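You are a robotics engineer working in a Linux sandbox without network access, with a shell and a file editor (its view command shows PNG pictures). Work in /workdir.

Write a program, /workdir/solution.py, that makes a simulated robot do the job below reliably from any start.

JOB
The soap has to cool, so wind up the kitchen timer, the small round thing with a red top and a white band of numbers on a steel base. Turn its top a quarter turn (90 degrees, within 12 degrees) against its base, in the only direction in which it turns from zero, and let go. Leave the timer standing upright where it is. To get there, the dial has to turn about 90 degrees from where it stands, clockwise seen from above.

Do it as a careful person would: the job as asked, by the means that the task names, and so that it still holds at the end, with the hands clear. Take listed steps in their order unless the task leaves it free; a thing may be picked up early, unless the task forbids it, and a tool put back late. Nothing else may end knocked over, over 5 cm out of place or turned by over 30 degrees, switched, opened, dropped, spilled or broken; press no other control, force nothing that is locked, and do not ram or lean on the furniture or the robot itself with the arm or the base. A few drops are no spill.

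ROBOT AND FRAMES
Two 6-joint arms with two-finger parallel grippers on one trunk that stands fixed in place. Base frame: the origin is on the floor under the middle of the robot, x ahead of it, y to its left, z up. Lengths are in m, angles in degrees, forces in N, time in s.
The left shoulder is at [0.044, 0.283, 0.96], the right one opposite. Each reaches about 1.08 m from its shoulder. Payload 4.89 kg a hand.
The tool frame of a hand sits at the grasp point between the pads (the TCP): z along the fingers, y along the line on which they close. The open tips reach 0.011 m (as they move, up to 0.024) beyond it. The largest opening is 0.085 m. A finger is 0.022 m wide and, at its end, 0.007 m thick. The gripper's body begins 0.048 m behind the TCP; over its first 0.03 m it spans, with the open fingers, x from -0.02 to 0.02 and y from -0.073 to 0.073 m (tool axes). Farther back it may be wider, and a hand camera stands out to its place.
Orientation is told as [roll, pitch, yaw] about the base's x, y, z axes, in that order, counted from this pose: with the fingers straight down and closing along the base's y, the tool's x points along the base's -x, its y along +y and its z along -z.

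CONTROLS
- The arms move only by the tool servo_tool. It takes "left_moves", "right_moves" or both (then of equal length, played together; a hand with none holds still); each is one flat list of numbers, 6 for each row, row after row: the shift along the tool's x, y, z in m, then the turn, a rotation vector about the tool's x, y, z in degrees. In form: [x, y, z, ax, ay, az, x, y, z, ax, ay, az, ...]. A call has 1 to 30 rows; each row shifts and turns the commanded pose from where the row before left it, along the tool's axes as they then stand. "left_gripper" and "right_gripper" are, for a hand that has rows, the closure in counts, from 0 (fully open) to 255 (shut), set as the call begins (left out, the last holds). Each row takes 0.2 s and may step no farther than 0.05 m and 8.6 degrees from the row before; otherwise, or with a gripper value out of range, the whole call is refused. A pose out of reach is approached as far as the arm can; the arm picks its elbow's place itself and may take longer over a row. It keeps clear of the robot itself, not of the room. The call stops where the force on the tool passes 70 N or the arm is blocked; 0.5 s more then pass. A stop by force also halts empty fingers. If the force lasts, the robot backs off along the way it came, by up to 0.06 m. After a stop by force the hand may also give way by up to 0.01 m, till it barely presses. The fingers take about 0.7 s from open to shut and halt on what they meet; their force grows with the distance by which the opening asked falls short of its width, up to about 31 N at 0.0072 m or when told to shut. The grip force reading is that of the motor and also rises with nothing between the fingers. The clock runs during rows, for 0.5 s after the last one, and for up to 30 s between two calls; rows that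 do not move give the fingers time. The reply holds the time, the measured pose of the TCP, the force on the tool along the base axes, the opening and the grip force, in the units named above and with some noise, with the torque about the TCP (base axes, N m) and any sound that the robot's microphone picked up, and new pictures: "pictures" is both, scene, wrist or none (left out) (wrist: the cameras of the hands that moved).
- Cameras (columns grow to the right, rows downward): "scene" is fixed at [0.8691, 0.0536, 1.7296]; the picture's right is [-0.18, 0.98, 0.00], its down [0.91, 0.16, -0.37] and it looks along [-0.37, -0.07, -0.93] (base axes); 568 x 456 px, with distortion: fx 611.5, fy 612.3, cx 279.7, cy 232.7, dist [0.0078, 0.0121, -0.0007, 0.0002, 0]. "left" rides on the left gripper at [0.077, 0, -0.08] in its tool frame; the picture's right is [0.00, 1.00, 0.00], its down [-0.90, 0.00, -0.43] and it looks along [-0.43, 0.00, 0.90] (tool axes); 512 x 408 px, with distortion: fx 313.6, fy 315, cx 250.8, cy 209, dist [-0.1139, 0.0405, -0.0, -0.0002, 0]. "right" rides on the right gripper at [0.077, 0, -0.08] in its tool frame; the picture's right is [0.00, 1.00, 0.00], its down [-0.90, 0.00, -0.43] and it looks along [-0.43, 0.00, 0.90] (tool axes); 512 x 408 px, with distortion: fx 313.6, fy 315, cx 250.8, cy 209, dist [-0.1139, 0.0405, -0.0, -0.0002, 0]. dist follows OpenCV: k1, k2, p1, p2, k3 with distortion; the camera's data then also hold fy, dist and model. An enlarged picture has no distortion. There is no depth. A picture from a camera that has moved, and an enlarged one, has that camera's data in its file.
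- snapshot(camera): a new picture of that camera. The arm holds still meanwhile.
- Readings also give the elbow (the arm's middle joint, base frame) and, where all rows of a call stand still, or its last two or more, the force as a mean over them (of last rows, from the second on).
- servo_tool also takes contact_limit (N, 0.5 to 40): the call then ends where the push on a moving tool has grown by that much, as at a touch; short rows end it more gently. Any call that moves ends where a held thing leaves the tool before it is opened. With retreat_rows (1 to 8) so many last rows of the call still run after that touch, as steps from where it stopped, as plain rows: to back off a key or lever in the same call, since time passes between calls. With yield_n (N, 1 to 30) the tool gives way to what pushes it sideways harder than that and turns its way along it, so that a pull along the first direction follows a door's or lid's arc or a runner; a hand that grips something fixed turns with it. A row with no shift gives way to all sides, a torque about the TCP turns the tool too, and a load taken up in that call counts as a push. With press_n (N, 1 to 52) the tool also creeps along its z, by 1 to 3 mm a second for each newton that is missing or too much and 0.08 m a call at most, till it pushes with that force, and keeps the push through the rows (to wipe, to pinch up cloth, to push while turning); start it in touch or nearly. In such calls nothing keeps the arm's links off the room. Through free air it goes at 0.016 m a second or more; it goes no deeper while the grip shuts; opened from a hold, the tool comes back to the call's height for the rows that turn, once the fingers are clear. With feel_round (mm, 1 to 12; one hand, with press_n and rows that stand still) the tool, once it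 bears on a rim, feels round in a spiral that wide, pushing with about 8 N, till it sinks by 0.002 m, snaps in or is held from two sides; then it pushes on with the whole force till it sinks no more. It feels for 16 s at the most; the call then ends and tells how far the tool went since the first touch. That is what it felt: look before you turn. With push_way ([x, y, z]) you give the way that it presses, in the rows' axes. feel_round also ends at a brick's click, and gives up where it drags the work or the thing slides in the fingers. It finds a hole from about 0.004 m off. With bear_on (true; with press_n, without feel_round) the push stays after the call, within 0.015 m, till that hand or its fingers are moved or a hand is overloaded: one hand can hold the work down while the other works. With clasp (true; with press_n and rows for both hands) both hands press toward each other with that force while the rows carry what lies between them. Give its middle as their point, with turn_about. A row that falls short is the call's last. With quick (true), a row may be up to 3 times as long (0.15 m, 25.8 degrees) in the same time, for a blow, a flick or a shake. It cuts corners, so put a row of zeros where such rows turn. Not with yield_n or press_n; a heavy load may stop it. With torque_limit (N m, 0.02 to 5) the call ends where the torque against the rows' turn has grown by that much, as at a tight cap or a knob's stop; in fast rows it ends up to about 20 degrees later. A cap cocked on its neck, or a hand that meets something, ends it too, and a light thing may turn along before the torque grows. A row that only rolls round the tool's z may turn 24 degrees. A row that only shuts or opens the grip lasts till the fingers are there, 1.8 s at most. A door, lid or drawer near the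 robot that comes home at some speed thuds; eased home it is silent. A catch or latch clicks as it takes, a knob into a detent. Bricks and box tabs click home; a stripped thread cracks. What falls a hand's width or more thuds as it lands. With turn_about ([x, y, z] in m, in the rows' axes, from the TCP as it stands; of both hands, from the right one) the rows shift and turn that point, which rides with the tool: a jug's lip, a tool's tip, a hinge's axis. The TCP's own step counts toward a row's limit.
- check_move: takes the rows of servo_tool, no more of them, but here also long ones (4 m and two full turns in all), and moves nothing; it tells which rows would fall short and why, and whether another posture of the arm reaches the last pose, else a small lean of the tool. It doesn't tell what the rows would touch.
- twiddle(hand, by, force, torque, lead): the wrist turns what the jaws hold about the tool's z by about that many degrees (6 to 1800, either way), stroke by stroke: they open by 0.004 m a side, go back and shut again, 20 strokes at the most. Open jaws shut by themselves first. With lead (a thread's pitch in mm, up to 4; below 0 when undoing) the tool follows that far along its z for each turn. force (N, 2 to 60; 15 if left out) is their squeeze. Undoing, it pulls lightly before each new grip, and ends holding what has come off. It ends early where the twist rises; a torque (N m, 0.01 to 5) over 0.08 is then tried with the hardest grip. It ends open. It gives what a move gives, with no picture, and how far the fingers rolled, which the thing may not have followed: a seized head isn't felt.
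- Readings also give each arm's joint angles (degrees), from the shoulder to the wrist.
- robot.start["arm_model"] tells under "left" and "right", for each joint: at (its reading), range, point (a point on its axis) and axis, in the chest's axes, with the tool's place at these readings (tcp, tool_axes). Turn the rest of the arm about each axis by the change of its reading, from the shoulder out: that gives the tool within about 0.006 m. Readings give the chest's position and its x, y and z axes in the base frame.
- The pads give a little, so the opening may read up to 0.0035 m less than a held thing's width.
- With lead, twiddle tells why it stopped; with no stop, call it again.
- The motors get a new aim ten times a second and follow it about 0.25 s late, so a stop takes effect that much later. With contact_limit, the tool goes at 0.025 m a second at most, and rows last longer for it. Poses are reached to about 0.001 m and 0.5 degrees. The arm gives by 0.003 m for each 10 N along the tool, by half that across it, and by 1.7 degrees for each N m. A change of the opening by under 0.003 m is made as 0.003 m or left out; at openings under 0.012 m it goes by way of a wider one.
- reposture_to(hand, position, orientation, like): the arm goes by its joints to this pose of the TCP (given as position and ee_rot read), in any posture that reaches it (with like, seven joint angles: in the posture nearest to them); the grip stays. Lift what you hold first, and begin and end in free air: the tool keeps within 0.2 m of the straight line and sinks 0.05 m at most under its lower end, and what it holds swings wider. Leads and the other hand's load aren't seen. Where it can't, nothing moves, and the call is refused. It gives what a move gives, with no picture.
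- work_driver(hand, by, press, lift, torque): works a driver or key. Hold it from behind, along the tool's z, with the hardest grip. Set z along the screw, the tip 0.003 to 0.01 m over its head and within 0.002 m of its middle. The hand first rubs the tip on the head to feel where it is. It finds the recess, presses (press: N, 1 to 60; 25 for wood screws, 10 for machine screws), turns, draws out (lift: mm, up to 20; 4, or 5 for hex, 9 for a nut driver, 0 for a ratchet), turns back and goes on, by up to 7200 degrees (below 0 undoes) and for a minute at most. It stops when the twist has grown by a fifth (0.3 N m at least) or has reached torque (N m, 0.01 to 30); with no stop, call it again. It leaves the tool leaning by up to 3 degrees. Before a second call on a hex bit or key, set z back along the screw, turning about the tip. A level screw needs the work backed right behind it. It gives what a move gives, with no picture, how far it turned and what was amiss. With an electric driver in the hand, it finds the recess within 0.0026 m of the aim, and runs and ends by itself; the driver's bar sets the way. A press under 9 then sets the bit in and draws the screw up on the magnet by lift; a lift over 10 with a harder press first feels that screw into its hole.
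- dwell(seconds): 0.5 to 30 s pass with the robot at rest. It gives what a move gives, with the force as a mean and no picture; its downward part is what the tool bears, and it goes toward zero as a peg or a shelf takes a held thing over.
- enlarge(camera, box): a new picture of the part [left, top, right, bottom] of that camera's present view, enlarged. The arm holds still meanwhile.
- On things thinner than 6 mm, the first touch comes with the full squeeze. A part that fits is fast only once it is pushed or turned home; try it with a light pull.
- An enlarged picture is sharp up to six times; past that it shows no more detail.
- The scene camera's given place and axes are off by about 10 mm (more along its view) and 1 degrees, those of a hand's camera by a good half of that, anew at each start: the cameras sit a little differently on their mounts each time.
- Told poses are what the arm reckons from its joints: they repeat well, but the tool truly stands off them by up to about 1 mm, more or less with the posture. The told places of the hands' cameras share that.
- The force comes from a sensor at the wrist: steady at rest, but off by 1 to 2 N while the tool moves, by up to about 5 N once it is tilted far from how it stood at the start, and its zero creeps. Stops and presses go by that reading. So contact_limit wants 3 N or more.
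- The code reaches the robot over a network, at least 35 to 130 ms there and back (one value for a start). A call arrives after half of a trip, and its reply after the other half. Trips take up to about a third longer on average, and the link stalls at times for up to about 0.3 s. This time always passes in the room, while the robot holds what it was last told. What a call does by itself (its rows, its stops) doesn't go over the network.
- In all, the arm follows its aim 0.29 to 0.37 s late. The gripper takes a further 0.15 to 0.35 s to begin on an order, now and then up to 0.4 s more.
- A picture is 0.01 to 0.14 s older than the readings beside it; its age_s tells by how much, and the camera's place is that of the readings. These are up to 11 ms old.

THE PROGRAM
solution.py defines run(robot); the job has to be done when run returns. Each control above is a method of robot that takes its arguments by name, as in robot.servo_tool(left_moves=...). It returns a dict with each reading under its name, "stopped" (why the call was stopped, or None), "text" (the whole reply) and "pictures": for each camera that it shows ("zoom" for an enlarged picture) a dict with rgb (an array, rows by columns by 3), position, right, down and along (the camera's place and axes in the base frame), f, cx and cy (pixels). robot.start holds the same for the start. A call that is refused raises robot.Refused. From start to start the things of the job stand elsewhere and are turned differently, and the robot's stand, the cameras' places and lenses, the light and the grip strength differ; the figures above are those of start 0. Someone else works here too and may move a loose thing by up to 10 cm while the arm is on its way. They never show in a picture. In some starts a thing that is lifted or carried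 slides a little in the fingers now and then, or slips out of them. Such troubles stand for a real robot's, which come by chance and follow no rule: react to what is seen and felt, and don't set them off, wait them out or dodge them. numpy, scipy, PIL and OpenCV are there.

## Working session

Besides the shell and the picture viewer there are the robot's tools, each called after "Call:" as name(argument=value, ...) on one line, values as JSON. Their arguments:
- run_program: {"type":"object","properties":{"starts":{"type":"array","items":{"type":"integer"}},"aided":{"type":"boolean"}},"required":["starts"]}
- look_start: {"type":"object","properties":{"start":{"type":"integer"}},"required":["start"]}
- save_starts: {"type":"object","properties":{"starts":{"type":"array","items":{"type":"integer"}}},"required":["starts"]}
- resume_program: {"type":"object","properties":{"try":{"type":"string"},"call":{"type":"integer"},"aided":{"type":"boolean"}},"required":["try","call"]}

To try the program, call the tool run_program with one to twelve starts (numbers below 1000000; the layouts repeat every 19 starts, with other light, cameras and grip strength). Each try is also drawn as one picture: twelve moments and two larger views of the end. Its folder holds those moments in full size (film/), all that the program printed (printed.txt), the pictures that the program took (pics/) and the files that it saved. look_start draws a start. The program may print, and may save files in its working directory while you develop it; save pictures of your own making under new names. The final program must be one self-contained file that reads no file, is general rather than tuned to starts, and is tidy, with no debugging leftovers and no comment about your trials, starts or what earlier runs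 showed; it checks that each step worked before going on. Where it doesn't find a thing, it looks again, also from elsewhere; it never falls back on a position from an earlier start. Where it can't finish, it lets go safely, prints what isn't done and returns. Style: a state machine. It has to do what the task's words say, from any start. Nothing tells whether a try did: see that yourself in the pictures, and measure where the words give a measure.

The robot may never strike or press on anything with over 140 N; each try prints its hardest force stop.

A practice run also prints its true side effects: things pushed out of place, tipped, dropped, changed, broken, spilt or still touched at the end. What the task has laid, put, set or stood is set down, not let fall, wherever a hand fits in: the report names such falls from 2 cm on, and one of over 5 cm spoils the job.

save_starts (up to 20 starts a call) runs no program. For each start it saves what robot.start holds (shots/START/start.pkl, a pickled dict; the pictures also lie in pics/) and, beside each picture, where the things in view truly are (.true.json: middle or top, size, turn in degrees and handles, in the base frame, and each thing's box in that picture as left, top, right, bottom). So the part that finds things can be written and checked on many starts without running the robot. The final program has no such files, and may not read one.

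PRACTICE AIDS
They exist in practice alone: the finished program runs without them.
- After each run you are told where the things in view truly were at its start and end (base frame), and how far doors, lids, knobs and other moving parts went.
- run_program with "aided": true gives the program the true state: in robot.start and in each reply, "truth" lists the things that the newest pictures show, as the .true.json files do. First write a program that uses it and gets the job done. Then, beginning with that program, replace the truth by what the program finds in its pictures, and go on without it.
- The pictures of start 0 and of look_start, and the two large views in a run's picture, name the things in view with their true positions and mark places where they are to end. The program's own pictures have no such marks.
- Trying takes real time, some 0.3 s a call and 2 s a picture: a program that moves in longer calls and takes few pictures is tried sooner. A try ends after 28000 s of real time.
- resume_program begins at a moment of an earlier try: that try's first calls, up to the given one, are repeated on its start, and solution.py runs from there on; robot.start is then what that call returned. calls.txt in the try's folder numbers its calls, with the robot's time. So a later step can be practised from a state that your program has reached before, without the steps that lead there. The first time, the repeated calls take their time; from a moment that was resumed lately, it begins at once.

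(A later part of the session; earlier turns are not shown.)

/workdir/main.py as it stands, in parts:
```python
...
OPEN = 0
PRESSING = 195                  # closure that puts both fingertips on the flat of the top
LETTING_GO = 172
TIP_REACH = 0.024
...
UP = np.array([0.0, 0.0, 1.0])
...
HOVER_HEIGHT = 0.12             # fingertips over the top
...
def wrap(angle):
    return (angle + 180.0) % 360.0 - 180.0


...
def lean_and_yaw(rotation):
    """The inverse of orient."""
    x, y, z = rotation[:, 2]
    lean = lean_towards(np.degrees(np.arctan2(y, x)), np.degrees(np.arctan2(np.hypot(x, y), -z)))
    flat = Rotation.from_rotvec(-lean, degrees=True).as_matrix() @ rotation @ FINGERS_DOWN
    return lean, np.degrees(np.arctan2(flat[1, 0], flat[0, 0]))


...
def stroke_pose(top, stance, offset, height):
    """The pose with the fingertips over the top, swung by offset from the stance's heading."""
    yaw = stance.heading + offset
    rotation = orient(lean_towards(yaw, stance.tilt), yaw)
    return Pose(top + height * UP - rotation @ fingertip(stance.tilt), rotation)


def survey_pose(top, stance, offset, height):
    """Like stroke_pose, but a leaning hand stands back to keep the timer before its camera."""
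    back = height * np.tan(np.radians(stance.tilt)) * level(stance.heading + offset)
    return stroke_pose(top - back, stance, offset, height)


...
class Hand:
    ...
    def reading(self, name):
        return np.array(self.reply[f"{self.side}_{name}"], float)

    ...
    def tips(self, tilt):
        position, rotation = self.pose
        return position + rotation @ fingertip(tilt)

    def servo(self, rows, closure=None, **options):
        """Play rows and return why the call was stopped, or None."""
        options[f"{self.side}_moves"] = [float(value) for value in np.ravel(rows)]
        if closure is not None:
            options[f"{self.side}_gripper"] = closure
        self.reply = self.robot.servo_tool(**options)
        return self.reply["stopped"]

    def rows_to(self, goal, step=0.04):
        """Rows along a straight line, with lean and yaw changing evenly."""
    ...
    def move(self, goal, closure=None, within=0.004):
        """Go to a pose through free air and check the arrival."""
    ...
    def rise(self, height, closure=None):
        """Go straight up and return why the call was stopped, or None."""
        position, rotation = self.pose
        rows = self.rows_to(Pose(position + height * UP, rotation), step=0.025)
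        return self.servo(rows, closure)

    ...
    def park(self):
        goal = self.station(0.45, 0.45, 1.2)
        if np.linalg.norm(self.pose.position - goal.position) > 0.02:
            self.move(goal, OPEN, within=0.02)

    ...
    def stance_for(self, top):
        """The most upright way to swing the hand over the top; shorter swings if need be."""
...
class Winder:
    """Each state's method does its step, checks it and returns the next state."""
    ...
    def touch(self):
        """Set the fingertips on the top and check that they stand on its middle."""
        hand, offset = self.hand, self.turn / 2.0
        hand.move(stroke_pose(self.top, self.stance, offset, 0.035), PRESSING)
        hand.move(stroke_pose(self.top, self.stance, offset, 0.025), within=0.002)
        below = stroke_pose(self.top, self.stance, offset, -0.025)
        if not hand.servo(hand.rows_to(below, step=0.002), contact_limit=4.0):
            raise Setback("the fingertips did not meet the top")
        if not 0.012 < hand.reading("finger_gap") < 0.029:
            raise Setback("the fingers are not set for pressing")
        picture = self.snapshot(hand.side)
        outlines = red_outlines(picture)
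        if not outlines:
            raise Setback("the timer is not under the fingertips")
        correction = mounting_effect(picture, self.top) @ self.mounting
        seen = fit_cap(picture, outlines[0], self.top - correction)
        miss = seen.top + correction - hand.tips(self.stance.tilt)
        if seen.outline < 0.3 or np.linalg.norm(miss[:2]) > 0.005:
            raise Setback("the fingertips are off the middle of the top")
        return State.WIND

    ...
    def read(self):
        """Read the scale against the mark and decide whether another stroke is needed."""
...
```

```bash
cd /workdir && cat > exp8.py <<'EOF'
def truth(reply):
    d={t['name']:t for t in reply['truth']}
    return np.array(d['dial']['centre'][:2]+[0.962]),d['dial']['now'],d.get('kitchen timer',{}).get('yaw')
def run(robot):
    w=Winder(robot)
    top,_,_=truth(robot.start)
    hand,other=sorted(w.hands,key=lambda h:abs(h.model.foot[1]-top[1]))
    other.park()
    st=hand.stance_for(top);print(st)
    hand.move(survey_pose(top,st,0,HOVER_HEIGHT),OPEN)
    for closure in (195,180,165,150,135):
        hand.move(stroke_pose(top,st,30,0.035),closure)
        hand.move(stroke_pose(top,st,30,0.012),within=0.002)
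        hand.servo(hand.rows_to(stroke_pose(top,st,30,-0.015),step=0.002),contact_limit=4.0,pictures='wrist')
        top,prev,y0=truth(hand.reply)
        z0=hand.tips(st.tilt)[2];out=[]
        g0=hand.reading('finger_gap')
        for F in (14,18,22,26,30,34,38):
            p,R=hand.pose;down=R.T@-UP
            s=hand.servo([np.zeros(6)]*6+[np.append(np.zeros(3),down*4.5)]*2+[np.zeros(6)]*2,press_n=F,push_way=down.tolist(),turn_about=(R.T@(top-p)).tolist(),pictures='wrist')
            t,now,y=truth(hand.reply);z=hand.tips(st.tilt)[2]
            out.append('%dN:%.1f z%.1f g%.1f%s'%(F,now-prev,(z-z0)*1000,hand.reading('finger_gap')*1000,' STOP' if s else ''));prev=now
            if z<z0-0.006:break
        print(closure,'gap %.1f z %.1f'%(g0*1000,(z0-0.962)*1000),'base',y0,y,'|',' | '.join(out))
        hand.rise(0.05,closure-23)
        top=t
    hand.park()
EOF
cat main.py exp8.py > solution.py
```

```text
(no output)
```

Call:
run_program(starts=[1022,1076,7745,3301,205,1114], aided=true)

```text
start 1022: the program ran to its end; ended at 150 s after 58 calls; force stops 0; side effects: none; picture: runs/015_start1022/film.png
truly, at the start (base frame, m): dial middle [0.819, 0.086, 0.948], turned to 0.0 degrees (shut 0.0, open 355.0); kitchen timer middle [0.819, 0.086, 0.917], turned -26.0 degrees
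truly, at the end (base frame, m): dial middle [0.826, 0.085, 0.948], turned to 174.3 degrees (shut 0.0, open 355.0)
truly, parts that move: dial turns from 0 (shut) to 355 (open) degrees: 0 at the start, 0 to 175 on the way, 174.3 at the end; kitchen scale tare button slides from 0 (shut) to 2 (open) mm: -0 at the start, -0 to -0 on the way, -0 at the end
Stance(heading=np.float64(-23.7536031738834), tilt=15.0, swing=48.0)
195 gap 20.3 z -0.0 base -26.0 -26.0 | 14N:0.0 z-0.4 g20.3 | 18N:0.1 z-0.6 g20.8 | 22N:2.2 z-0.9 g20.8 | 26N:0.1 z-0.5 g17.3 | 30N:5.8 z-0.8 g17.6 | 34N:8.5 z-0.9 g17.6 | 38N:8.5 z-0.7 g17.9
180 gap 25.3 z -0.4 base -26.0 -28.0 | 14N:0.1 z-0.3 g25.6 | 18N:0.1 z-0.5 g25.6 | 22N:5.2 z-0.4 g21.1 | 26N:6.9 z-0.4 g22.1 | 30N:8.4 z-0.5 g22.4 | 34N:8.2 z-0.6 g22.7 | 38N:8.6 z-0.8 g23.2
165 gap 30.4 z -0.8 base -28.0 -29.0 | 14N:0.1 z-0.1 g30.7 | 18N:0.3 z-0.0 g26.4 | 22N:5.9 z-0.3 g27.5 | 26N:8.4 z-0.2 g27.5 | 30N:8.5 z-0.6 g28.0 | 34N:9.0 z-0.3 g28.5 | 38N:8.7 z-0.6 g28.8
150 gap 34.7 z -1.5 base -29.0 -31.0 | 14N:0.8 z-1.6 g38.7 | 18N:0.0 z0.2 g32.0 STOP | 22N:3.2 z-1.6 g39.2 | 26N:7.8 z0.2 g29.6 | 30N:6.8 z-0.8 g33.3 | 34N:5.7 z-0.9 g32.8 | 38N:6.6 z-1.9 g36.5
135 gap 39.7 z -2.9 base -31.0 -38.0 | 14N:0.8 z-1.1 g40.8 | 18N:1.5 z-0.5 g38.7 | 22N:8.2 z-0.7 g39.7 | 26N:8.7 z-0.8 g40.0 | 30N:8.6 z-1.1 g40.0 | 34N:8.5 z-0.5 g37.6 | 38N:7.5 z-2.6 g44.5

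start 1076: the program ran to its end; ended at 147 s after 58 calls; force stops 0; side effects: none; picture: runs/015_start1076/film.png
truly, at the start (base frame, m): dial middle [0.911, 0.039, 0.948], turned to 0.0 degrees (shut 0.0, open 355.0); kitchen scale tare button middle [0.974, 0.28, 0.919], slid to -0.0 (shut 0.0, open 0.002); kitchen scale middle [1.06, 0.335, 0.909], turned -90.0 degrees; kitchen timer middle [0.911, 0.039, 0.917], turned 166.0 degrees
truly, at the end (base frame, m): dial middle [0.912, 0.039, 0.948], turned to 274.2 degrees (shut 0.0, open 355.0)
truly, parts that move: dial turns from 0 (shut) to 355 (open) degrees: 0 at the start, 0 to 274.9 on the way, 274.2 at the end; kitchen scale tare button slides from 0 (shut) to 2 (open) mm: -0 at the start, -0 to -0 on the way, -0 at the end
Stance(heading=np.float64(-24.128029002219964), tilt=35.0, swing=48.0)
195 gap 20.3 z 0.0 base 166.0 165.0 | 14N:2.5 z-0.3 g20.6 | 18N:6.8 z-0.3 g20.6 | 22N:8.8 z-0.0 g20.6 | 26N:8.7 z-0.7 g22.0 | 30N:6.2 z-0.8 g21.3 | 34N:8.3 z-0.5 g17.5 | 38N:8.6 z-0.5 g17.8
180 gap 24.8 z 0.0 base 165.0 165.0 | 14N:3.9 z-0.4 g24.8 | 18N:8.5 z-0.5 g24.8 | 22N:8.7 z-0.3 g25.2 | 26N:9.0 z-0.6 g25.5 | 30N:8.9 z-0.6 g25.5 | 34N:8.8 z-0.5 g23.1 | 38N:8.7 z-0.4 g23.1
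165 gap 30.1 z -0.5 base 165.0 163.0 | 14N:6.2 z-0.1 g30.4 | 18N:8.7 z-0.3 g30.8 | 22N:9.1 z-0.6 g30.8 | 26N:7.5 z-0.1 g27.3 | 30N:8.8 z-0.3 g27.3 | 34N:8.8 z-0.2 g27.6 | 38N:8.5 z-0.2 g28.0
150 gap 35.3 z -1.1 base 163.0 163.0 | 14N:4.0 z-0.8 g35.7 | 18N:8.7 z-0.8 g39.5 | 22N:8.7 z0.2 g32.5 | 26N:8.9 z-0.0 g32.5 | 30N:8.9 z-0.2 g32.9 | 34N:8.8 z-0.3 g33.3 | 38N:9.0 z-0.4 g33.6
135 gap 39.9 z -2.8 base 163.0 160.0 | 14N:6.2 z-0.5 g40.9 | 18N:7.8 z-0.2 g40.3 | 22N:8.7 z-0.3 g39.9 | 26N:8.9 z-0.5 g39.9 | 30N:8.9 z-0.5 g39.9 | 34N:8.4 z-0.6 g39.9 | 38N:8.8 z-0.6 g40.9

start 7745: the program ran to its end; ended at 146 s after 58 calls; force stops 0; side effects: none; picture: runs/015_start7745/film.png
truly, at the start (base frame, m): dial middle [0.911, 0.039, 0.948], turned to 0.0 degrees (shut 0.0, open 355.0)
truly, at the end (base frame, m): dial middle [0.906, 0.04, 0.948], turned to 237.8 degrees (shut 0.0, open 355.0)
truly, parts that move: dial turns from 0 (shut) to 355 (open) degrees: 0 at the start, 0 to 238.6 on the way, 237.8 at the end; kitchen scale tare button slides from 0 (shut) to 2 (open) mm: -0 at the start, -0 to -0 on the way, -0 at the end
Stance(heading=np.float64(-24.119908211595135), tilt=35.0, swing=48.0)
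195 gap 20.3 z -0.2 base 166.0 165.0 | 14N:0.5 z-0.3 g20.3 | 18N:1.3 z-0.5 g20.3 | 22N:8.2 z-0.4 g20.9 | 26N:8.7 z-0.3 g20.9 | 30N:8.9 z-0.4 g18.0 | 34N:8.0 z-0.3 g17.6 | 38N:8.9 z-0.4 g17.6
180 gap 24.8 z -0.3 base 165.0 165.0 | 14N:0.0 z-0.2 g24.8 | 18N:4.0 z-0.3 g24.8 | 22N:8.6 z-0.5 g25.2 | 26N:8.9 z-0.6 g25.2 | 30N:9.0 z-0.6 g25.2 | 34N:8.7 z-0.6 g25.6 | 38N:9.0 z-0.5 g25.6
165 gap 29.5 z -0.7 base 165.0 164.0 | 14N:1.3 z-0.2 g30.1 | 18N:5.6 z-0.4 g30.1 | 22N:8.9 z-0.5 g30.4 | 26N:8.9 z-0.5 g30.4 | 30N:8.9 z-0.5 g30.8 | 34N:8.8 z-0.4 g30.8 | 38N:9.0 z-0.4 g28.4
150 gap 34.7 z -1.1 base 164.0 159.0 | 14N:1.9 z-0.7 g35.3 | 18N:2.5 z-0.9 g35.3 | 22N:6.8 z-1.0 g35.6 | 26N:8.3 z-1.2 g35.6 | 30N:8.4 z-0.7 g32.8 | 34N:8.8 z-0.7 g32.8 | 38N:8.7 z-0.8 g32.8
135 gap 40.0 z -3.2 base 158.0 157.0 | 14N:2.4 z-0.5 g40.3 | 18N:8.6 z-0.7 g40.9 | 22N:8.9 z-1.1 g43.2 | 26N:8.4 z0.3 g38.9 | 30N:8.2 z-0.6 g41.9 | 34N:8.3 z-0.0 g38.9 | 38N:9.1 z0.1 g38.9

start 3301: the program ran to its end; ended at 144 s after 58 calls; force stops 0; side effects: none; picture: runs/015_start3301/film.png
truly, at the start (base frame, m): dial middle [0.878, -0.081, 0.948], turned to 0.0 degrees (shut 0.0, open 355.0)
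truly, at the end (base frame, m): dial middle [0.88, -0.08, 0.948], turned to 219.5 degrees (shut 0.0, open 355.0)
truly, parts that move: dial turns from 0 (shut) to 355 (open) degrees: 0 at the start, 0 to 220.1 on the way, 219.5 at the end; kitchen scale tare button slides from 0 (shut) to 2 (open) mm: -0 at the start, -0 to -0 on the way, -0 at the end
Stance(heading=np.float64(22.51745168979656), tilt=15.0, swing=48.0)
195 gap 20.0 z 0.9 base -138.0 -139.0 | 14N:0.2 z-0.3 g20.5 | 18N:0.0 z-0.7 g20.5 | 22N:5.2 z-0.5 g20.5 | 26N:8.2 z-0.7 g20.8 | 30N:9.0 z-0.9 g20.8 | 34N:6.5 z-0.6 g17.5 | 38N:8.9 z-0.7 g17.3
180 gap 24.3 z 0.7 base -139.0 -139.0 | 14N:0.3 z-0.5 g24.8 | 18N:0.1 z-0.6 g24.8 | 22N:7.5 z-0.7 g25.1 | 26N:8.6 z-0.7 g25.1 | 30N:8.8 z-0.8 g25.7 | 34N:9.2 z-0.9 g25.9 | 38N:8.7 z-1.0 g25.9
165 gap 30.0 z 0.1 base -139.0 -140.0 | 14N:0.1 z-0.3 g30.5 | 18N:0.0 z-0.7 g30.5 | 22N:7.6 z-0.4 g27.5 | 26N:7.7 z-0.3 g27.3 | 30N:8.9 z-0.4 g27.3 | 34N:8.7 z-0.3 g27.3 | 38N:9.1 z-0.3 g27.3
150 gap 34.3 z -0.7 base -140.0 -143.0 | 14N:1.9 z-0.5 g35.1 | 18N:2.6 z-0.8 g35.6 | 22N:8.6 z-0.4 g32.7 | 26N:8.1 z-0.2 g32.7 | 30N:8.7 z-0.3 g32.7 | 34N:8.4 z-0.3 g33.2 | 38N:8.9 z-0.4 g33.2
135 gap 40.0 z -2.7 base -144.0 -145.0 | 14N:0.9 z0.7 g37.5 | 18N:7.8 z0.6 g37.5 | 22N:8.7 z0.5 g37.5 | 26N:8.7 z0.3 g37.5 | 30N:8.9 z0.5 g38.1 | 34N:8.6 z0.4 g38.1 | 38N:9.2 z0.1 g38.3

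start 205: the program ran to its end; ended at 156 s after 58 calls; force stops 0; side effects: none; picture: runs/015_start205/film.png
truly, at the start (base frame, m): dial middle [0.819, 0.086, 0.948], turned to 0.0 degrees (shut 0.0, open 355.0); kitchen timer middle [0.819, 0.086, 0.917], turned -26.0 degrees
truly, at the end (base frame, m): dial middle [0.817, 0.091, 0.948], turned to 248.4 degrees (shut 0.0, open 355.0)
truly, parts that move: dial turns from 0 (shut) to 355 (open) degrees: 0 at the start, 0 to 249.1 on the way, 248.4 at the end; kitchen scale tare button slides from 0 (shut) to 2 (open) mm: -0 at the start, -0 to -0 on the way, -0 at the end
Stance(heading=np.float64(-23.761956221482446), tilt=15.0, swing=48.0)
195 gap 20.0 z -0.2 base -26.0 -26.0 | 14N:2.9 z-0.3 g20.5 | 18N:8.1 z-0.4 g20.5 | 22N:8.5 z-0.6 g20.7 | 26N:8.8 z-0.7 g20.7 | 30N:7.2 z-1.6 g22.1 | 34N:7.0 z-2.4 g23.7 | 38N:0.5 z-2.8 g22.8
180 gap 24.8 z -0.6 base -26.0 -26.0 | 14N:6.3 z-0.3 g25.3 | 18N:8.9 z-0.3 g25.3 | 22N:9.0 z-0.6 g26.0 | 26N:6.0 z-0.8 g23.7 | 30N:8.5 z-0.8 g23.9 | 34N:9.2 z-0.7 g24.4 | 38N:2.0 z-23.2 g61.6
165 gap 29.9 z -0.9 base -26.0 -28.0 | 14N:7.0 z-0.3 g30.4 | 18N:8.7 z-0.5 g30.8 | 22N:7.5 z-0.9 g32.4 | 26N:8.2 z0.1 g23.2 | 30N:8.5 z-0.8 g28.8 | 34N:8.7 z-4.0 g42.1 | 38N:2.0 z-25.0 g68.8
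150 gap 35.7 z -2.0 base -28.0 -29.0 | 14N:2.2 z-0.3 g36.1 | 18N:6.2 z0.1 g33.6 | 22N:8.6 z0.0 g33.6 | 26N:7.3 z-0.2 g34.7 | 30N:8.0 z-1.1 g39.1 | 34N:8.6 z0.1 g32.4 | 38N:8.7 z-2.0 g42.1
135 gap 40.0 z -3.3 base -29.0 -29.0 | 14N:6.3 z-0.3 g39.6 | 18N:8.6 z-0.3 g39.1 | 22N:8.8 z-0.4 g39.1 | 26N:8.8 z-0.5 g39.1 | 30N:9.1 z-1.3 g42.1 | 34N:8.7 z-1.3 g42.1 | 38N:9.2 z-1.3 g42.1

start 1114: the program ran to its end; ended at 150 s after 58 calls; force stops 0; side effects: none; picture: runs/015_start1114/film.png
truly, at the start (base frame, m): dial middle [0.911, 0.039, 0.948], turned to 0.0 degrees (shut 0.0, open 355.0); kitchen scale tare button middle [0.974, 0.28, 0.919], slid to -0.0 (shut 0.0, open 0.002); kitchen timer middle [0.911, 0.039, 0.917], turned 166.0 degrees
truly, at the end (base frame, m): dial middle [0.909, 0.039, 0.948], turned to 259.1 degrees (shut 0.0, open 355.0)
truly, parts that move: dial turns from 0 (shut) to 355 (open) degrees: 0 at the start, 0 to 259.8 on the way, 259.1 at the end; kitchen scale tare button slides from 0 (shut) to 2 (open) mm: -0 at the start, -0 to -0 on the way, -0 at the end
Stance(heading=np.float64(-24.119908211595135), tilt=35.0, swing=48.0)
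195 gap 19.5 z 0.8 base 166.0 165.0 | 14N:0.9 z-0.2 g19.5 | 18N:2.3 z-0.3 g19.5 | 22N:8.6 z-0.4 g20.1 | 26N:8.7 z-0.4 g20.1 | 30N:8.8 z-0.6 g20.4 | 34N:9.0 z-0.7 g20.7 | 38N:8.7 z-0.7 g19.2
180 gap 24.9 z 0.6 base 165.0 164.0 | 14N:0.6 z-0.3 g24.9 | 18N:8.0 z-0.4 g25.2 | 22N:8.9 z-0.4 g25.5 | 26N:8.7 z-0.6 g25.5 | 30N:8.9 z-0.6 g26.1 | 34N:7.0 z-0.7 g24.9 | 38N:6.9 z-0.9 g24.9
165 gap 30.0 z 0.2 base 164.0 162.0 | 14N:6.8 z-0.4 g30.9 | 18N:8.4 z-0.3 g30.9 | 22N:7.4 z-0.3 g27.6 | 26N:8.1 z-0.4 g28.5 | 30N:8.7 z-0.4 g28.8 | 34N:8.4 z-0.3 g28.8 | 38N:8.4 z-0.7 g29.1
150 gap 34.5 z -0.2 base 162.0 158.0 | 14N:2.3 z-0.6 g35.1 | 18N:7.4 z-0.9 g35.1 | 22N:8.5 z-1.1 g35.7 | 26N:9.0 z-1.1 g36.0 | 30N:9.2 z-1.1 g35.7 | 34N:8.2 z-4.0 g48.9 | 38N:8.2 z-0.9 g33.6
135 gap 39.6 z -1.9 base 157.0 156.0 | 14N:5.3 z0.1 g37.5 | 18N:8.5 z0.2 g37.2 | 22N:8.7 z0.1 g37.2 | 26N:8.9 z0.1 g37.2 | 30N:9.3 z0.0 g37.2 | 34N:8.7 z0.0 g37.2 | 38N:9.0 z-0.0 g37.5
```

```bash
cd /workdir && cp main.py solution.py
```

```text
(no output)
```

```bash
cd /workdir && cp main.py v3.py && python3 - <<'EOF'
s=open('main.py').read()
s=s.replace("PRESSING = 195                  # closure that puts both fingertips on the flat of the top\nLETTING_GO = 172",
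"PRESSING = 178                  # closure that puts the fingertips well apart on the top's flat\nLETTING_GO = 155")
s=s.replace("if not 0.012 < hand.reading(\"finger_gap\") < 0.029:","if not 0.017 < hand.reading(\"finger_gap\") < 0.033:")
open('main.py','w').write(s)
EOF
diff v3.py main.py; cp main.py solution.py; python3 -c "import solution"
```

```text
51,52c51,52
< PRESSING = 195                  # closure that puts both fingertips on the flat of the top
< LETTING_GO = 172
---
> PRESSING = 178                  # closure that puts the fingertips well apart on the top's flat
> LETTING_GO = 155
653c653
<         if not 0.012 < hand.reading("finger_gap") < 0.029:
---
>         if not 0.017 < hand.reading("finger_gap") < 0.033:
```

Call:
run_program(starts=[1022,1076,7745,3301,205,1114,203,8,0,9,218,208], aided=false)

```text
start 1022: the program ran to its end; ended at 95 s after 76 calls; force stops 0; side effects: none; picture: runs/016_start1022/film.png
truly, at the start (base frame, m): dial middle [0.819, 0.086, 0.948], turned to 0.0 degrees (shut 0.0, open 355.0); kitchen timer middle [0.819, 0.086, 0.917], turned -26.0 degrees
truly, at the end (base frame, m): dial middle [0.819, 0.086, 0.948], turned to 87.2 degrees (shut 0.0, open 355.0)
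truly, parts that move: dial turns from 0 (shut) to 355 (open) degrees: 0 at the start, 0 to 88.5 on the way, 87.2 at the end; kitchen scale tare button slides from 0 (shut) to 2 (open) mm: -0 at the start, -0 to -0 on the way, -0 at the end
FIND: the scene camera sees the timer at [0.834 0.084 0.963]
SURVEY: the top is at [0.819  0.0871 0.9577]; the left hand will turn it by 93 degrees, leaning by 15
WIND: the hand turned 93 degrees, pushing with 26 N
READ: the dial stands at 76.5 degrees
SURVEY: the top is at [0.8191 0.0868 0.9576]; the left hand will turn it by 18 degrees, leaning by 15
WIND: the hand turned 17 degrees, pushing with 26 N
READ: the dial stands at 81.0 degrees
SURVEY: the top is at [0.8187 0.0874 0.9575]; the left hand will turn it by 13 degrees, leaning by 15
WIND: the hand turned 13 degrees, pushing with 30 N
READ: the dial stands at 88.5 degrees
Done: the timer is wound to 88 degrees.

start 1076: the program ran to its end; ended at 63 s after 52 calls; force stops 0; side effects: none; picture: runs/016_start1076/film.png
truly, at the start (base frame, m): dial middle [0.911, 0.039, 0.948], turned to 0.0 degrees (shut 0.0, open 355.0); kitchen scale tare button middle [0.974, 0.28, 0.919], slid to -0.0 (shut 0.0, open 0.002); kitchen scale middle [1.06, 0.335, 0.909], turned -90.0 degrees; kitchen timer middle [0.911, 0.039, 0.917], turned 166.0 degrees
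truly, at the end (base frame, m): dial middle [0.911, 0.039, 0.948], turned to 88.6 degrees (shut 0.0, open 355.0)
truly, parts that move: dial turns from 0 (shut) to 355 (open) degrees: 0 at the start, 0 to 89.8 on the way, 88.6 at the end; kitchen scale tare button slides from 0 (shut) to 2 (open) mm: -0 at the start, -0 to -0 on the way, -0 at the end
FIND: the scene camera sees the timer at [0.904 0.023 0.954]
SURVEY: the top is at [0.9103 0.0388 0.9587]; the left hand will turn it by 93 degrees, leaning by 25
WIND: the hand turned 93 degrees, pushing with 25 N
READ: the dial stands at 82.5 degrees
SURVEY: the top is at [0.9101 0.0391 0.9585]; the left hand will turn it by 12 degrees, leaning by 25
WIND: the hand turned 11 degrees, pushing with 24 N
READ: the dial stands at 89.0 degrees
Done: the timer is wound to 88 degrees.

start 7745: the program ran to its end; ended at 34 s after 28 calls; force stops 0; side effects: none; picture: runs/016_start7745/film.png
truly, at the start (base frame, m): dial middle [0.911, 0.039, 0.948], turned to 0.0 degrees (shut 0.0, open 355.0)
truly, at the end (base frame, m): dial middle [0.911, 0.039, 0.948], turned to 87.6 degrees (shut 0.0, open 355.0)
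truly, parts that move: dial turns from 0 (shut) to 355 (open) degrees: 0 at the start, 0 to 88.5 on the way, 87.6 at the end; kitchen scale tare button slides from 0 (shut) to 2 (open) mm: -0 at the start, -0 to -0 on the way, -0 at the end
FIND: the scene camera sees the timer at [0.926 0.018 0.965]
SURVEY: the top is at [0.9113 0.0379 0.9598]; the left hand will turn it by 93 degrees, leaning by 35
WIND: the hand turned 93 degrees, pushing with 27 N
READ: the dial stands at 88.0 degrees
Done: the timer is wound to 88 degrees.

start 3301: the program ran to its end; ended at 33 s after 25 calls; force stops 0; side effects: none; picture: runs/016_start3301/film.png
truly, at the start (base frame, m): dial middle [0.878, -0.081, 0.948], turned to 0.0 degrees (shut 0.0, open 355.0)
truly, at the end (base frame, m): dial middle [0.878, -0.081, 0.948], turned to 88.3 degrees (shut 0.0, open 355.0)
truly, parts that move: dial turns from 0 (shut) to 355 (open) degrees: 0 at the start, 0 to 89.1 on the way, 88.3 at the end; kitchen scale tare button slides from 0 (shut) to 2 (open) mm: -0 at the start, -0 to -0 on the way, -0 at the end
FIND: the scene camera sees the timer at [ 0.884 -0.085  0.936]
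SURVEY: the top is at [ 0.8779 -0.0807  0.969 ]; the right hand will turn it by 93 degrees, leaning by 15
WIND: the hand turned 93 degrees, pushing with 25 N
READ: the dial stands at 88.8 degrees
Done: the timer is wound to 88 degrees.

start 205: the program ran to its end; ended at 100 s after 76 calls; force stops 0; side effects: none; picture: runs/016_start205/film.png
truly, at the start (base frame, m): dial middle [0.819, 0.086, 0.948], turned to 0.0 degrees (shut 0.0, open 355.0); kitchen timer middle [0.819, 0.086, 0.917], turned -26.0 degrees
truly, at the end (base frame, m): dial middle [0.819, 0.086, 0.948], turned to 89.2 degrees (shut 0.0, open 355.0)
truly, parts that move: dial turns from 0 (shut) to 355 (open) degrees: 0 at the start, 0 to 90.6 on the way, 89.2 at the end; kitchen scale tare button slides from 0 (shut) to 2 (open) mm: -0 at the start, -0 to -0 on the way, -0 at the end
FIND: the scene camera sees the timer at [0.834 0.088 0.951]
SURVEY: the top is at [0.8185 0.0859 0.9683]; the left hand will turn it by 93 degrees, leaning by 15
WIND: the hand turned 93 degrees, pushing with 25 N
READ: the dial stands at 72.2 degrees
SURVEY: the top is at [0.8184 0.0857 0.9684]; the left hand will turn it by 22 degrees, leaning by 15
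WIND: the hand turned 22 degrees, pushing with 31 N
READ: the dial stands at 86.8 degrees
SURVEY: the top is at [0.8182 0.0859 0.968 ]; the left hand will turn it by 7 degrees, leaning by 15
WIND: the hand turned 7 degrees, pushing with 37 N
READ: the dial stands at 90.2 degrees
Done: the timer is wound to 90 degrees.

start 1114: the program ran to its end; ended at 63 s after 52 calls; force stops 0; side effects: none; picture: runs/016_start1114/film.png
truly, at the start (base frame, m): dial middle [0.911, 0.039, 0.948], turned to 0.0 degrees (shut 0.0, open 355.0); kitchen scale tare button middle [0.974, 0.28, 0.919], slid to -0.0 (shut 0.0, open 0.002); kitchen timer middle [0.911, 0.039, 0.917], turned 166.0 degrees
truly, at the end (base frame, m): dial middle [0.911, 0.039, 0.948], turned to 90.9 degrees (shut 0.0, open 355.0)
truly, parts that move: dial turns from 0 (shut) to 355 (open) degrees: 0 at the start, 0 to 92.3 on the way, 90.9 at the end; kitchen scale tare button slides from 0 (shut) to 2 (open) mm: -0 at the start, -0 to -0 on the way, -0 at the end
FIND: the scene camera sees the timer at [0.892 0.037 0.944]
SURVEY: the top is at [0.9116 0.0384 0.9571]; the left hand will turn it by 93 degrees, leaning by 35
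WIND: the hand turned 93 degrees, pushing with 26 N
READ: the dial stands at 82.8 degrees
SURVEY: the top is at [0.9116 0.0381 0.957 ]; the left hand will turn it by 11 degrees, leaning by 35
WIND: the hand turned 11 degrees, pushing with 26 N
READ: the dial stands at 92.0 degrees
Done: the timer is wound to 91 degrees.

start 203: the program ran to its end; ended at 62 s after 49 calls; force stops 0; side effects: none; picture: runs/016_start203/film.png
truly, at the start (base frame, m): dial middle [0.825, -0.091, 0.948], turned to 0.0 degrees (shut 0.0, open 355.0); kitchen timer middle [0.825, -0.091, 0.917], turned -162.0 degrees; kitchen scale tare button middle [0.924, 0.23, 0.919], slid to -0.0 (shut 0.0, open 0.002)
truly, at the end (base frame, m): dial middle [0.826, -0.091, 0.948], turned to 91.1 degrees (shut 0.0, open 355.0)
truly, parts that move: dial turns from 0 (shut) to 355 (open) degrees: 0 at the start, 0 to 92.3 on the way, 91.1 at the end; kitchen scale tare button slides from 0 (shut) to 2 (open) mm: -0 at the start, -0 to -0 on the way, -0 at the end
FIND: the scene camera sees the timer at [ 0.825 -0.093  0.959]
SURVEY: the top is at [ 0.8253 -0.0917  0.9609]; the right hand will turn it by 93 degrees, leaning by 15
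WIND: the hand turned 93 degrees, pushing with 24 N
READ: the dial stands at 83.2 degrees
SURVEY: the top is at [ 0.8261 -0.0921  0.9609]; the right hand will turn it by 11 degrees, leaning by 15
WIND: the hand turned 10 degrees, pushing with 26 N
READ: the dial stands at 92.0 degrees
Done: the timer is wound to 92 degrees.

start 8: the program ran to its end; ended at 34 s after 25 calls; force stops 0; side effects: none; picture: runs/016_start8/film.png
truly, at the start (base frame, m): dial middle [0.681, -0.212, 0.948], turned to 0.0 degrees (shut 0.0, open 355.0); kitchen timer middle [0.681, -0.212, 0.917], turned -143.0 degrees
truly, at the end (base frame, m): dial middle [0.681, -0.212, 0.948], turned to 92.0 degrees (shut 0.0, open 355.0); kitchen timer middle [0.681, -0.212, 0.917], turned -143.0 degrees
truly, parts that move: dial turns from 0 (shut) to 355 (open) degrees: 0 at the start, 0 to 92.8 on the way, 92 at the end
FIND: the scene camera sees the timer at [ 0.684 -0.22   0.993]
SURVEY: the top is at [ 0.6806 -0.2136  0.9685]; the right hand will turn it by 93 degrees, leaning by 0
WIND: the hand turned 93 degrees, pushing with 26 N
READ: the dial stands at 92.5 degrees
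Done: the timer is wound to 92 degrees.

start 0: the program ran to its end; ended at 42 s after 31 calls; force stops 0; side effects: none; picture: runs/016_start0/film.png
truly, at the start (base frame, m): dial middle [0.748, 0.021, 0.948], turned to 0.0 degrees (shut 0.0, open 355.0); kitchen timer middle [0.748, 0.021, 0.917], turned 16.0 degrees; kitchen scale tare button middle [0.974, 0.28, 0.919], slid to -0.0 (shut 0.0, open 0.002)
truly, at the end (base frame, m): dial middle [0.748, 0.021, 0.948], turned to 89.9 degrees (shut 0.0, open 355.0)
truly, parts that move: dial turns from 0 (shut) to 355 (open) degrees: 0 at the start, 0 to 91.5 on the way, 89.9 at the end; kitchen scale tare button slides from 0 (shut) to 2 (open) mm: -0 at the start, -0 to -0 on the way, -0 at the end
FIND: the scene camera sees the timer at [0.762 0.018 0.957]
SURVEY: the top is at [0.7477 0.0216 0.9567]; the left hand will turn it by 93 degrees, leaning by 0
WIND: the hand turned 92 degrees, pushing with 27 N
READ: the dial stands at 90.5 degrees
Done: the timer is wound to 90 degrees.

start 9: the program ran to its end; ended at 35 s after 28 calls; force stops 0; side effects: none; picture: runs/016_start9/film.png
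truly, at the start (base frame, m): dial middle [0.82, 0.217, 0.948], turned to 0.0 degrees (shut 0.0, open 355.0); kitchen timer middle [0.82, 0.217, 0.917], turned -68.0 degrees; kitchen scale tare button middle [0.924, 0.28, 0.919], slid to -0.0 (shut 0.0, open 0.002)
truly, at the end (base frame, m): dial middle [0.82, 0.217, 0.948], turned to 91.4 degrees (shut 0.0, open 355.0)
truly, parts that move: dial turns from 0 (shut) to 355 (open) degrees: 0 at the start, 0 to 92.6 on the way, 91.4 at the end; kitchen scale tare button slides from 0 (shut) to 2 (open) mm: -0 at the start, -0 to -0 on the way, -0 at the end; microwave start button slides from 0 (shut) to 2 (open) mm: -0 at the start, -0 to -0 on the way, -0 at the end; microwave stop button slides from 0 (shut) to 2 (open) mm: -0 at the start, -0 to -0 on the way, -0 at the end
FIND: the scene camera sees the timer at [0.821 0.22  0.946]
SURVEY: the top is at [0.8196 0.2172 0.9513]; the left hand will turn it by 93 degrees, leaning by 0
WIND: the hand turned 93 degrees, pushing with 25 N
READ: the dial stands at 92.2 degrees
Done: the timer is wound to 92 degrees.

start 218: the program ran to its end; ended at 35 s after 28 calls; force stops 0; side effects: none; picture: runs/016_start218/film.png
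truly, at the start (base frame, m): dial middle [0.82, 0.217, 0.948], turned to 0.0 degrees (shut 0.0, open 355.0)
truly, at the end (base frame, m): dial middle [0.82, 0.217, 0.948], turned to 89.4 degrees (shut 0.0, open 355.0)
truly, parts that move: dial turns from 0 (shut) to 355 (open) degrees: 0 at the start, 0 to 90.5 on the way, 89.4 at the end; kitchen scale tare button slides from 0 (shut) to 2 (open) mm: -0 at the start, -0 to -0 on the way, -0 at the end
FIND: the scene camera sees the timer at [0.827 0.221 0.961]
SURVEY: the top is at [0.8194 0.2177 0.9619]; the left hand will turn it by 93 degrees, leaning by 0
WIND: the hand turned 93 degrees, pushing with 27 N
READ: the dial stands at 90.0 degrees
Done: the timer is wound to 90 degrees.

start 208: the program ran to its end; ended at 39 s after 28 calls; force stops 0; side effects: none; picture: runs/016_start208/film.png
truly, at the start (base frame, m): dial middle [0.9, -0.096, 0.948], turned to 0.0 degrees (shut 0.0, open 355.0); kitchen timer middle [0.9, -0.096, 0.917], turned -178.0 degrees
truly, at the end (base frame, m): dial middle [0.9, -0.096, 0.948], turned to 91.6 degrees (shut 0.0, open 355.0)
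truly, parts that move: dial turns from 0 (shut) to 355 (open) degrees: 0 at the start, 0 to 92.8 on the way, 91.6 at the end; kitchen scale tare button slides from 0 (shut) to 2 (open) mm: -0 at the start, -0 to -0 on the way, -0 at the end
FIND: the scene camera sees the timer at [ 0.897 -0.093  0.956]
SURVEY: the top is at [ 0.8999 -0.096   0.9695]; the right hand will turn it by 93 degrees, leaning by 15
WIND: the hand turned 93 degrees, pushing with 26 N
READ: the dial stands at 92.5 degrees
Done: the timer is wound to 92 degrees.
```

```bash
cd /workdir && cat > exp9.py <<'EOF'
def truth(reply):
    d={t['name']:t for t in reply['truth']}
    return np.array(d['dial']['centre'][:2]+[0.962]),d['dial']['now'],d.get('kitchen timer',{}).get('yaw')
def run(robot):
    w=Winder(robot)
    top,_,_=truth(robot.start)
    hand,other=sorted(w.hands,key=lambda h:abs(h.model.foot[1]-top[1]))
    other.park()
    st=hand.stance_for(top);print(st)
    hand.move(survey_pose(top,st,0,HOVER_HEIGHT),OPEN)
    for F,rate,parts,sgn in ((26,5,1,1),(26,2,3,1),(21,5,1,1),(26,5,1,-1),(21,2,3,-1),(26,5,6,1),(30,2,3,-1)):
        hand.move(stroke_pose(top,st,45*sgn,0.035),PRESSING)
        hand.move(stroke_pose(top,st,45*sgn,0.012),within=0.002)
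        hand.servo(hand.rows_to(stroke_pose(top,st,45*sgn,-0.015),step=0.002),contact_limit=4.0,pictures='wrist')
        top,prev,y0=truth(hand.reply);first=prev
        z0=hand.tips(st.tilt)[2];out=[]
        for k in range(parts):
            p,R=hand.pose;down=R.T@-UP
            n=round(90/parts/rate)
            s=hand.servo([np.zeros(6)]*(7 if k==0 else 0)+[np.append(np.zeros(3),down*rate*sgn)]*n+[np.zeros(6)]*(2 if k==parts-1 else 0),press_n=F,push_way=down.tolist(),turn_about=(R.T@(top-p)).tolist(),pictures='wrist')
            t,now,y=truth(hand.reply);z=hand.tips(st.tilt)[2];p2,R2=hand.pose
            tq=hand.reading('ft_torque')+np.cross(p2-top,hand.reading('ft_force'))
            out.append('%.1f/%.1f z%.1f g%.1f gf%.0f F%.0f roll%.1f tq%.2f%s'%(now-prev,wrap(lean_and_yaw(R)[1]-lean_and_yaw(R2)[1]),(z-z0)*1000,hand.reading('finger_gap')*1000,hand.reading('gripper_force'),hand.reading('ft_force')[2],np.degrees(R2[2,1]),tq[2],' STOP' if s else ''));prev=now
            if z<z0-0.006:break
        print('%dN %d/row x%d: TOTAL %.1f'%(F,rate,parts,now-first),'base',y0,y,'|',' | '.join(out))
        hand.rise(0.05,LETTING_GO)
        top=t
    hand.park()
EOF
cat main.py exp9.py > solution.py
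```

```text
(no output)
```

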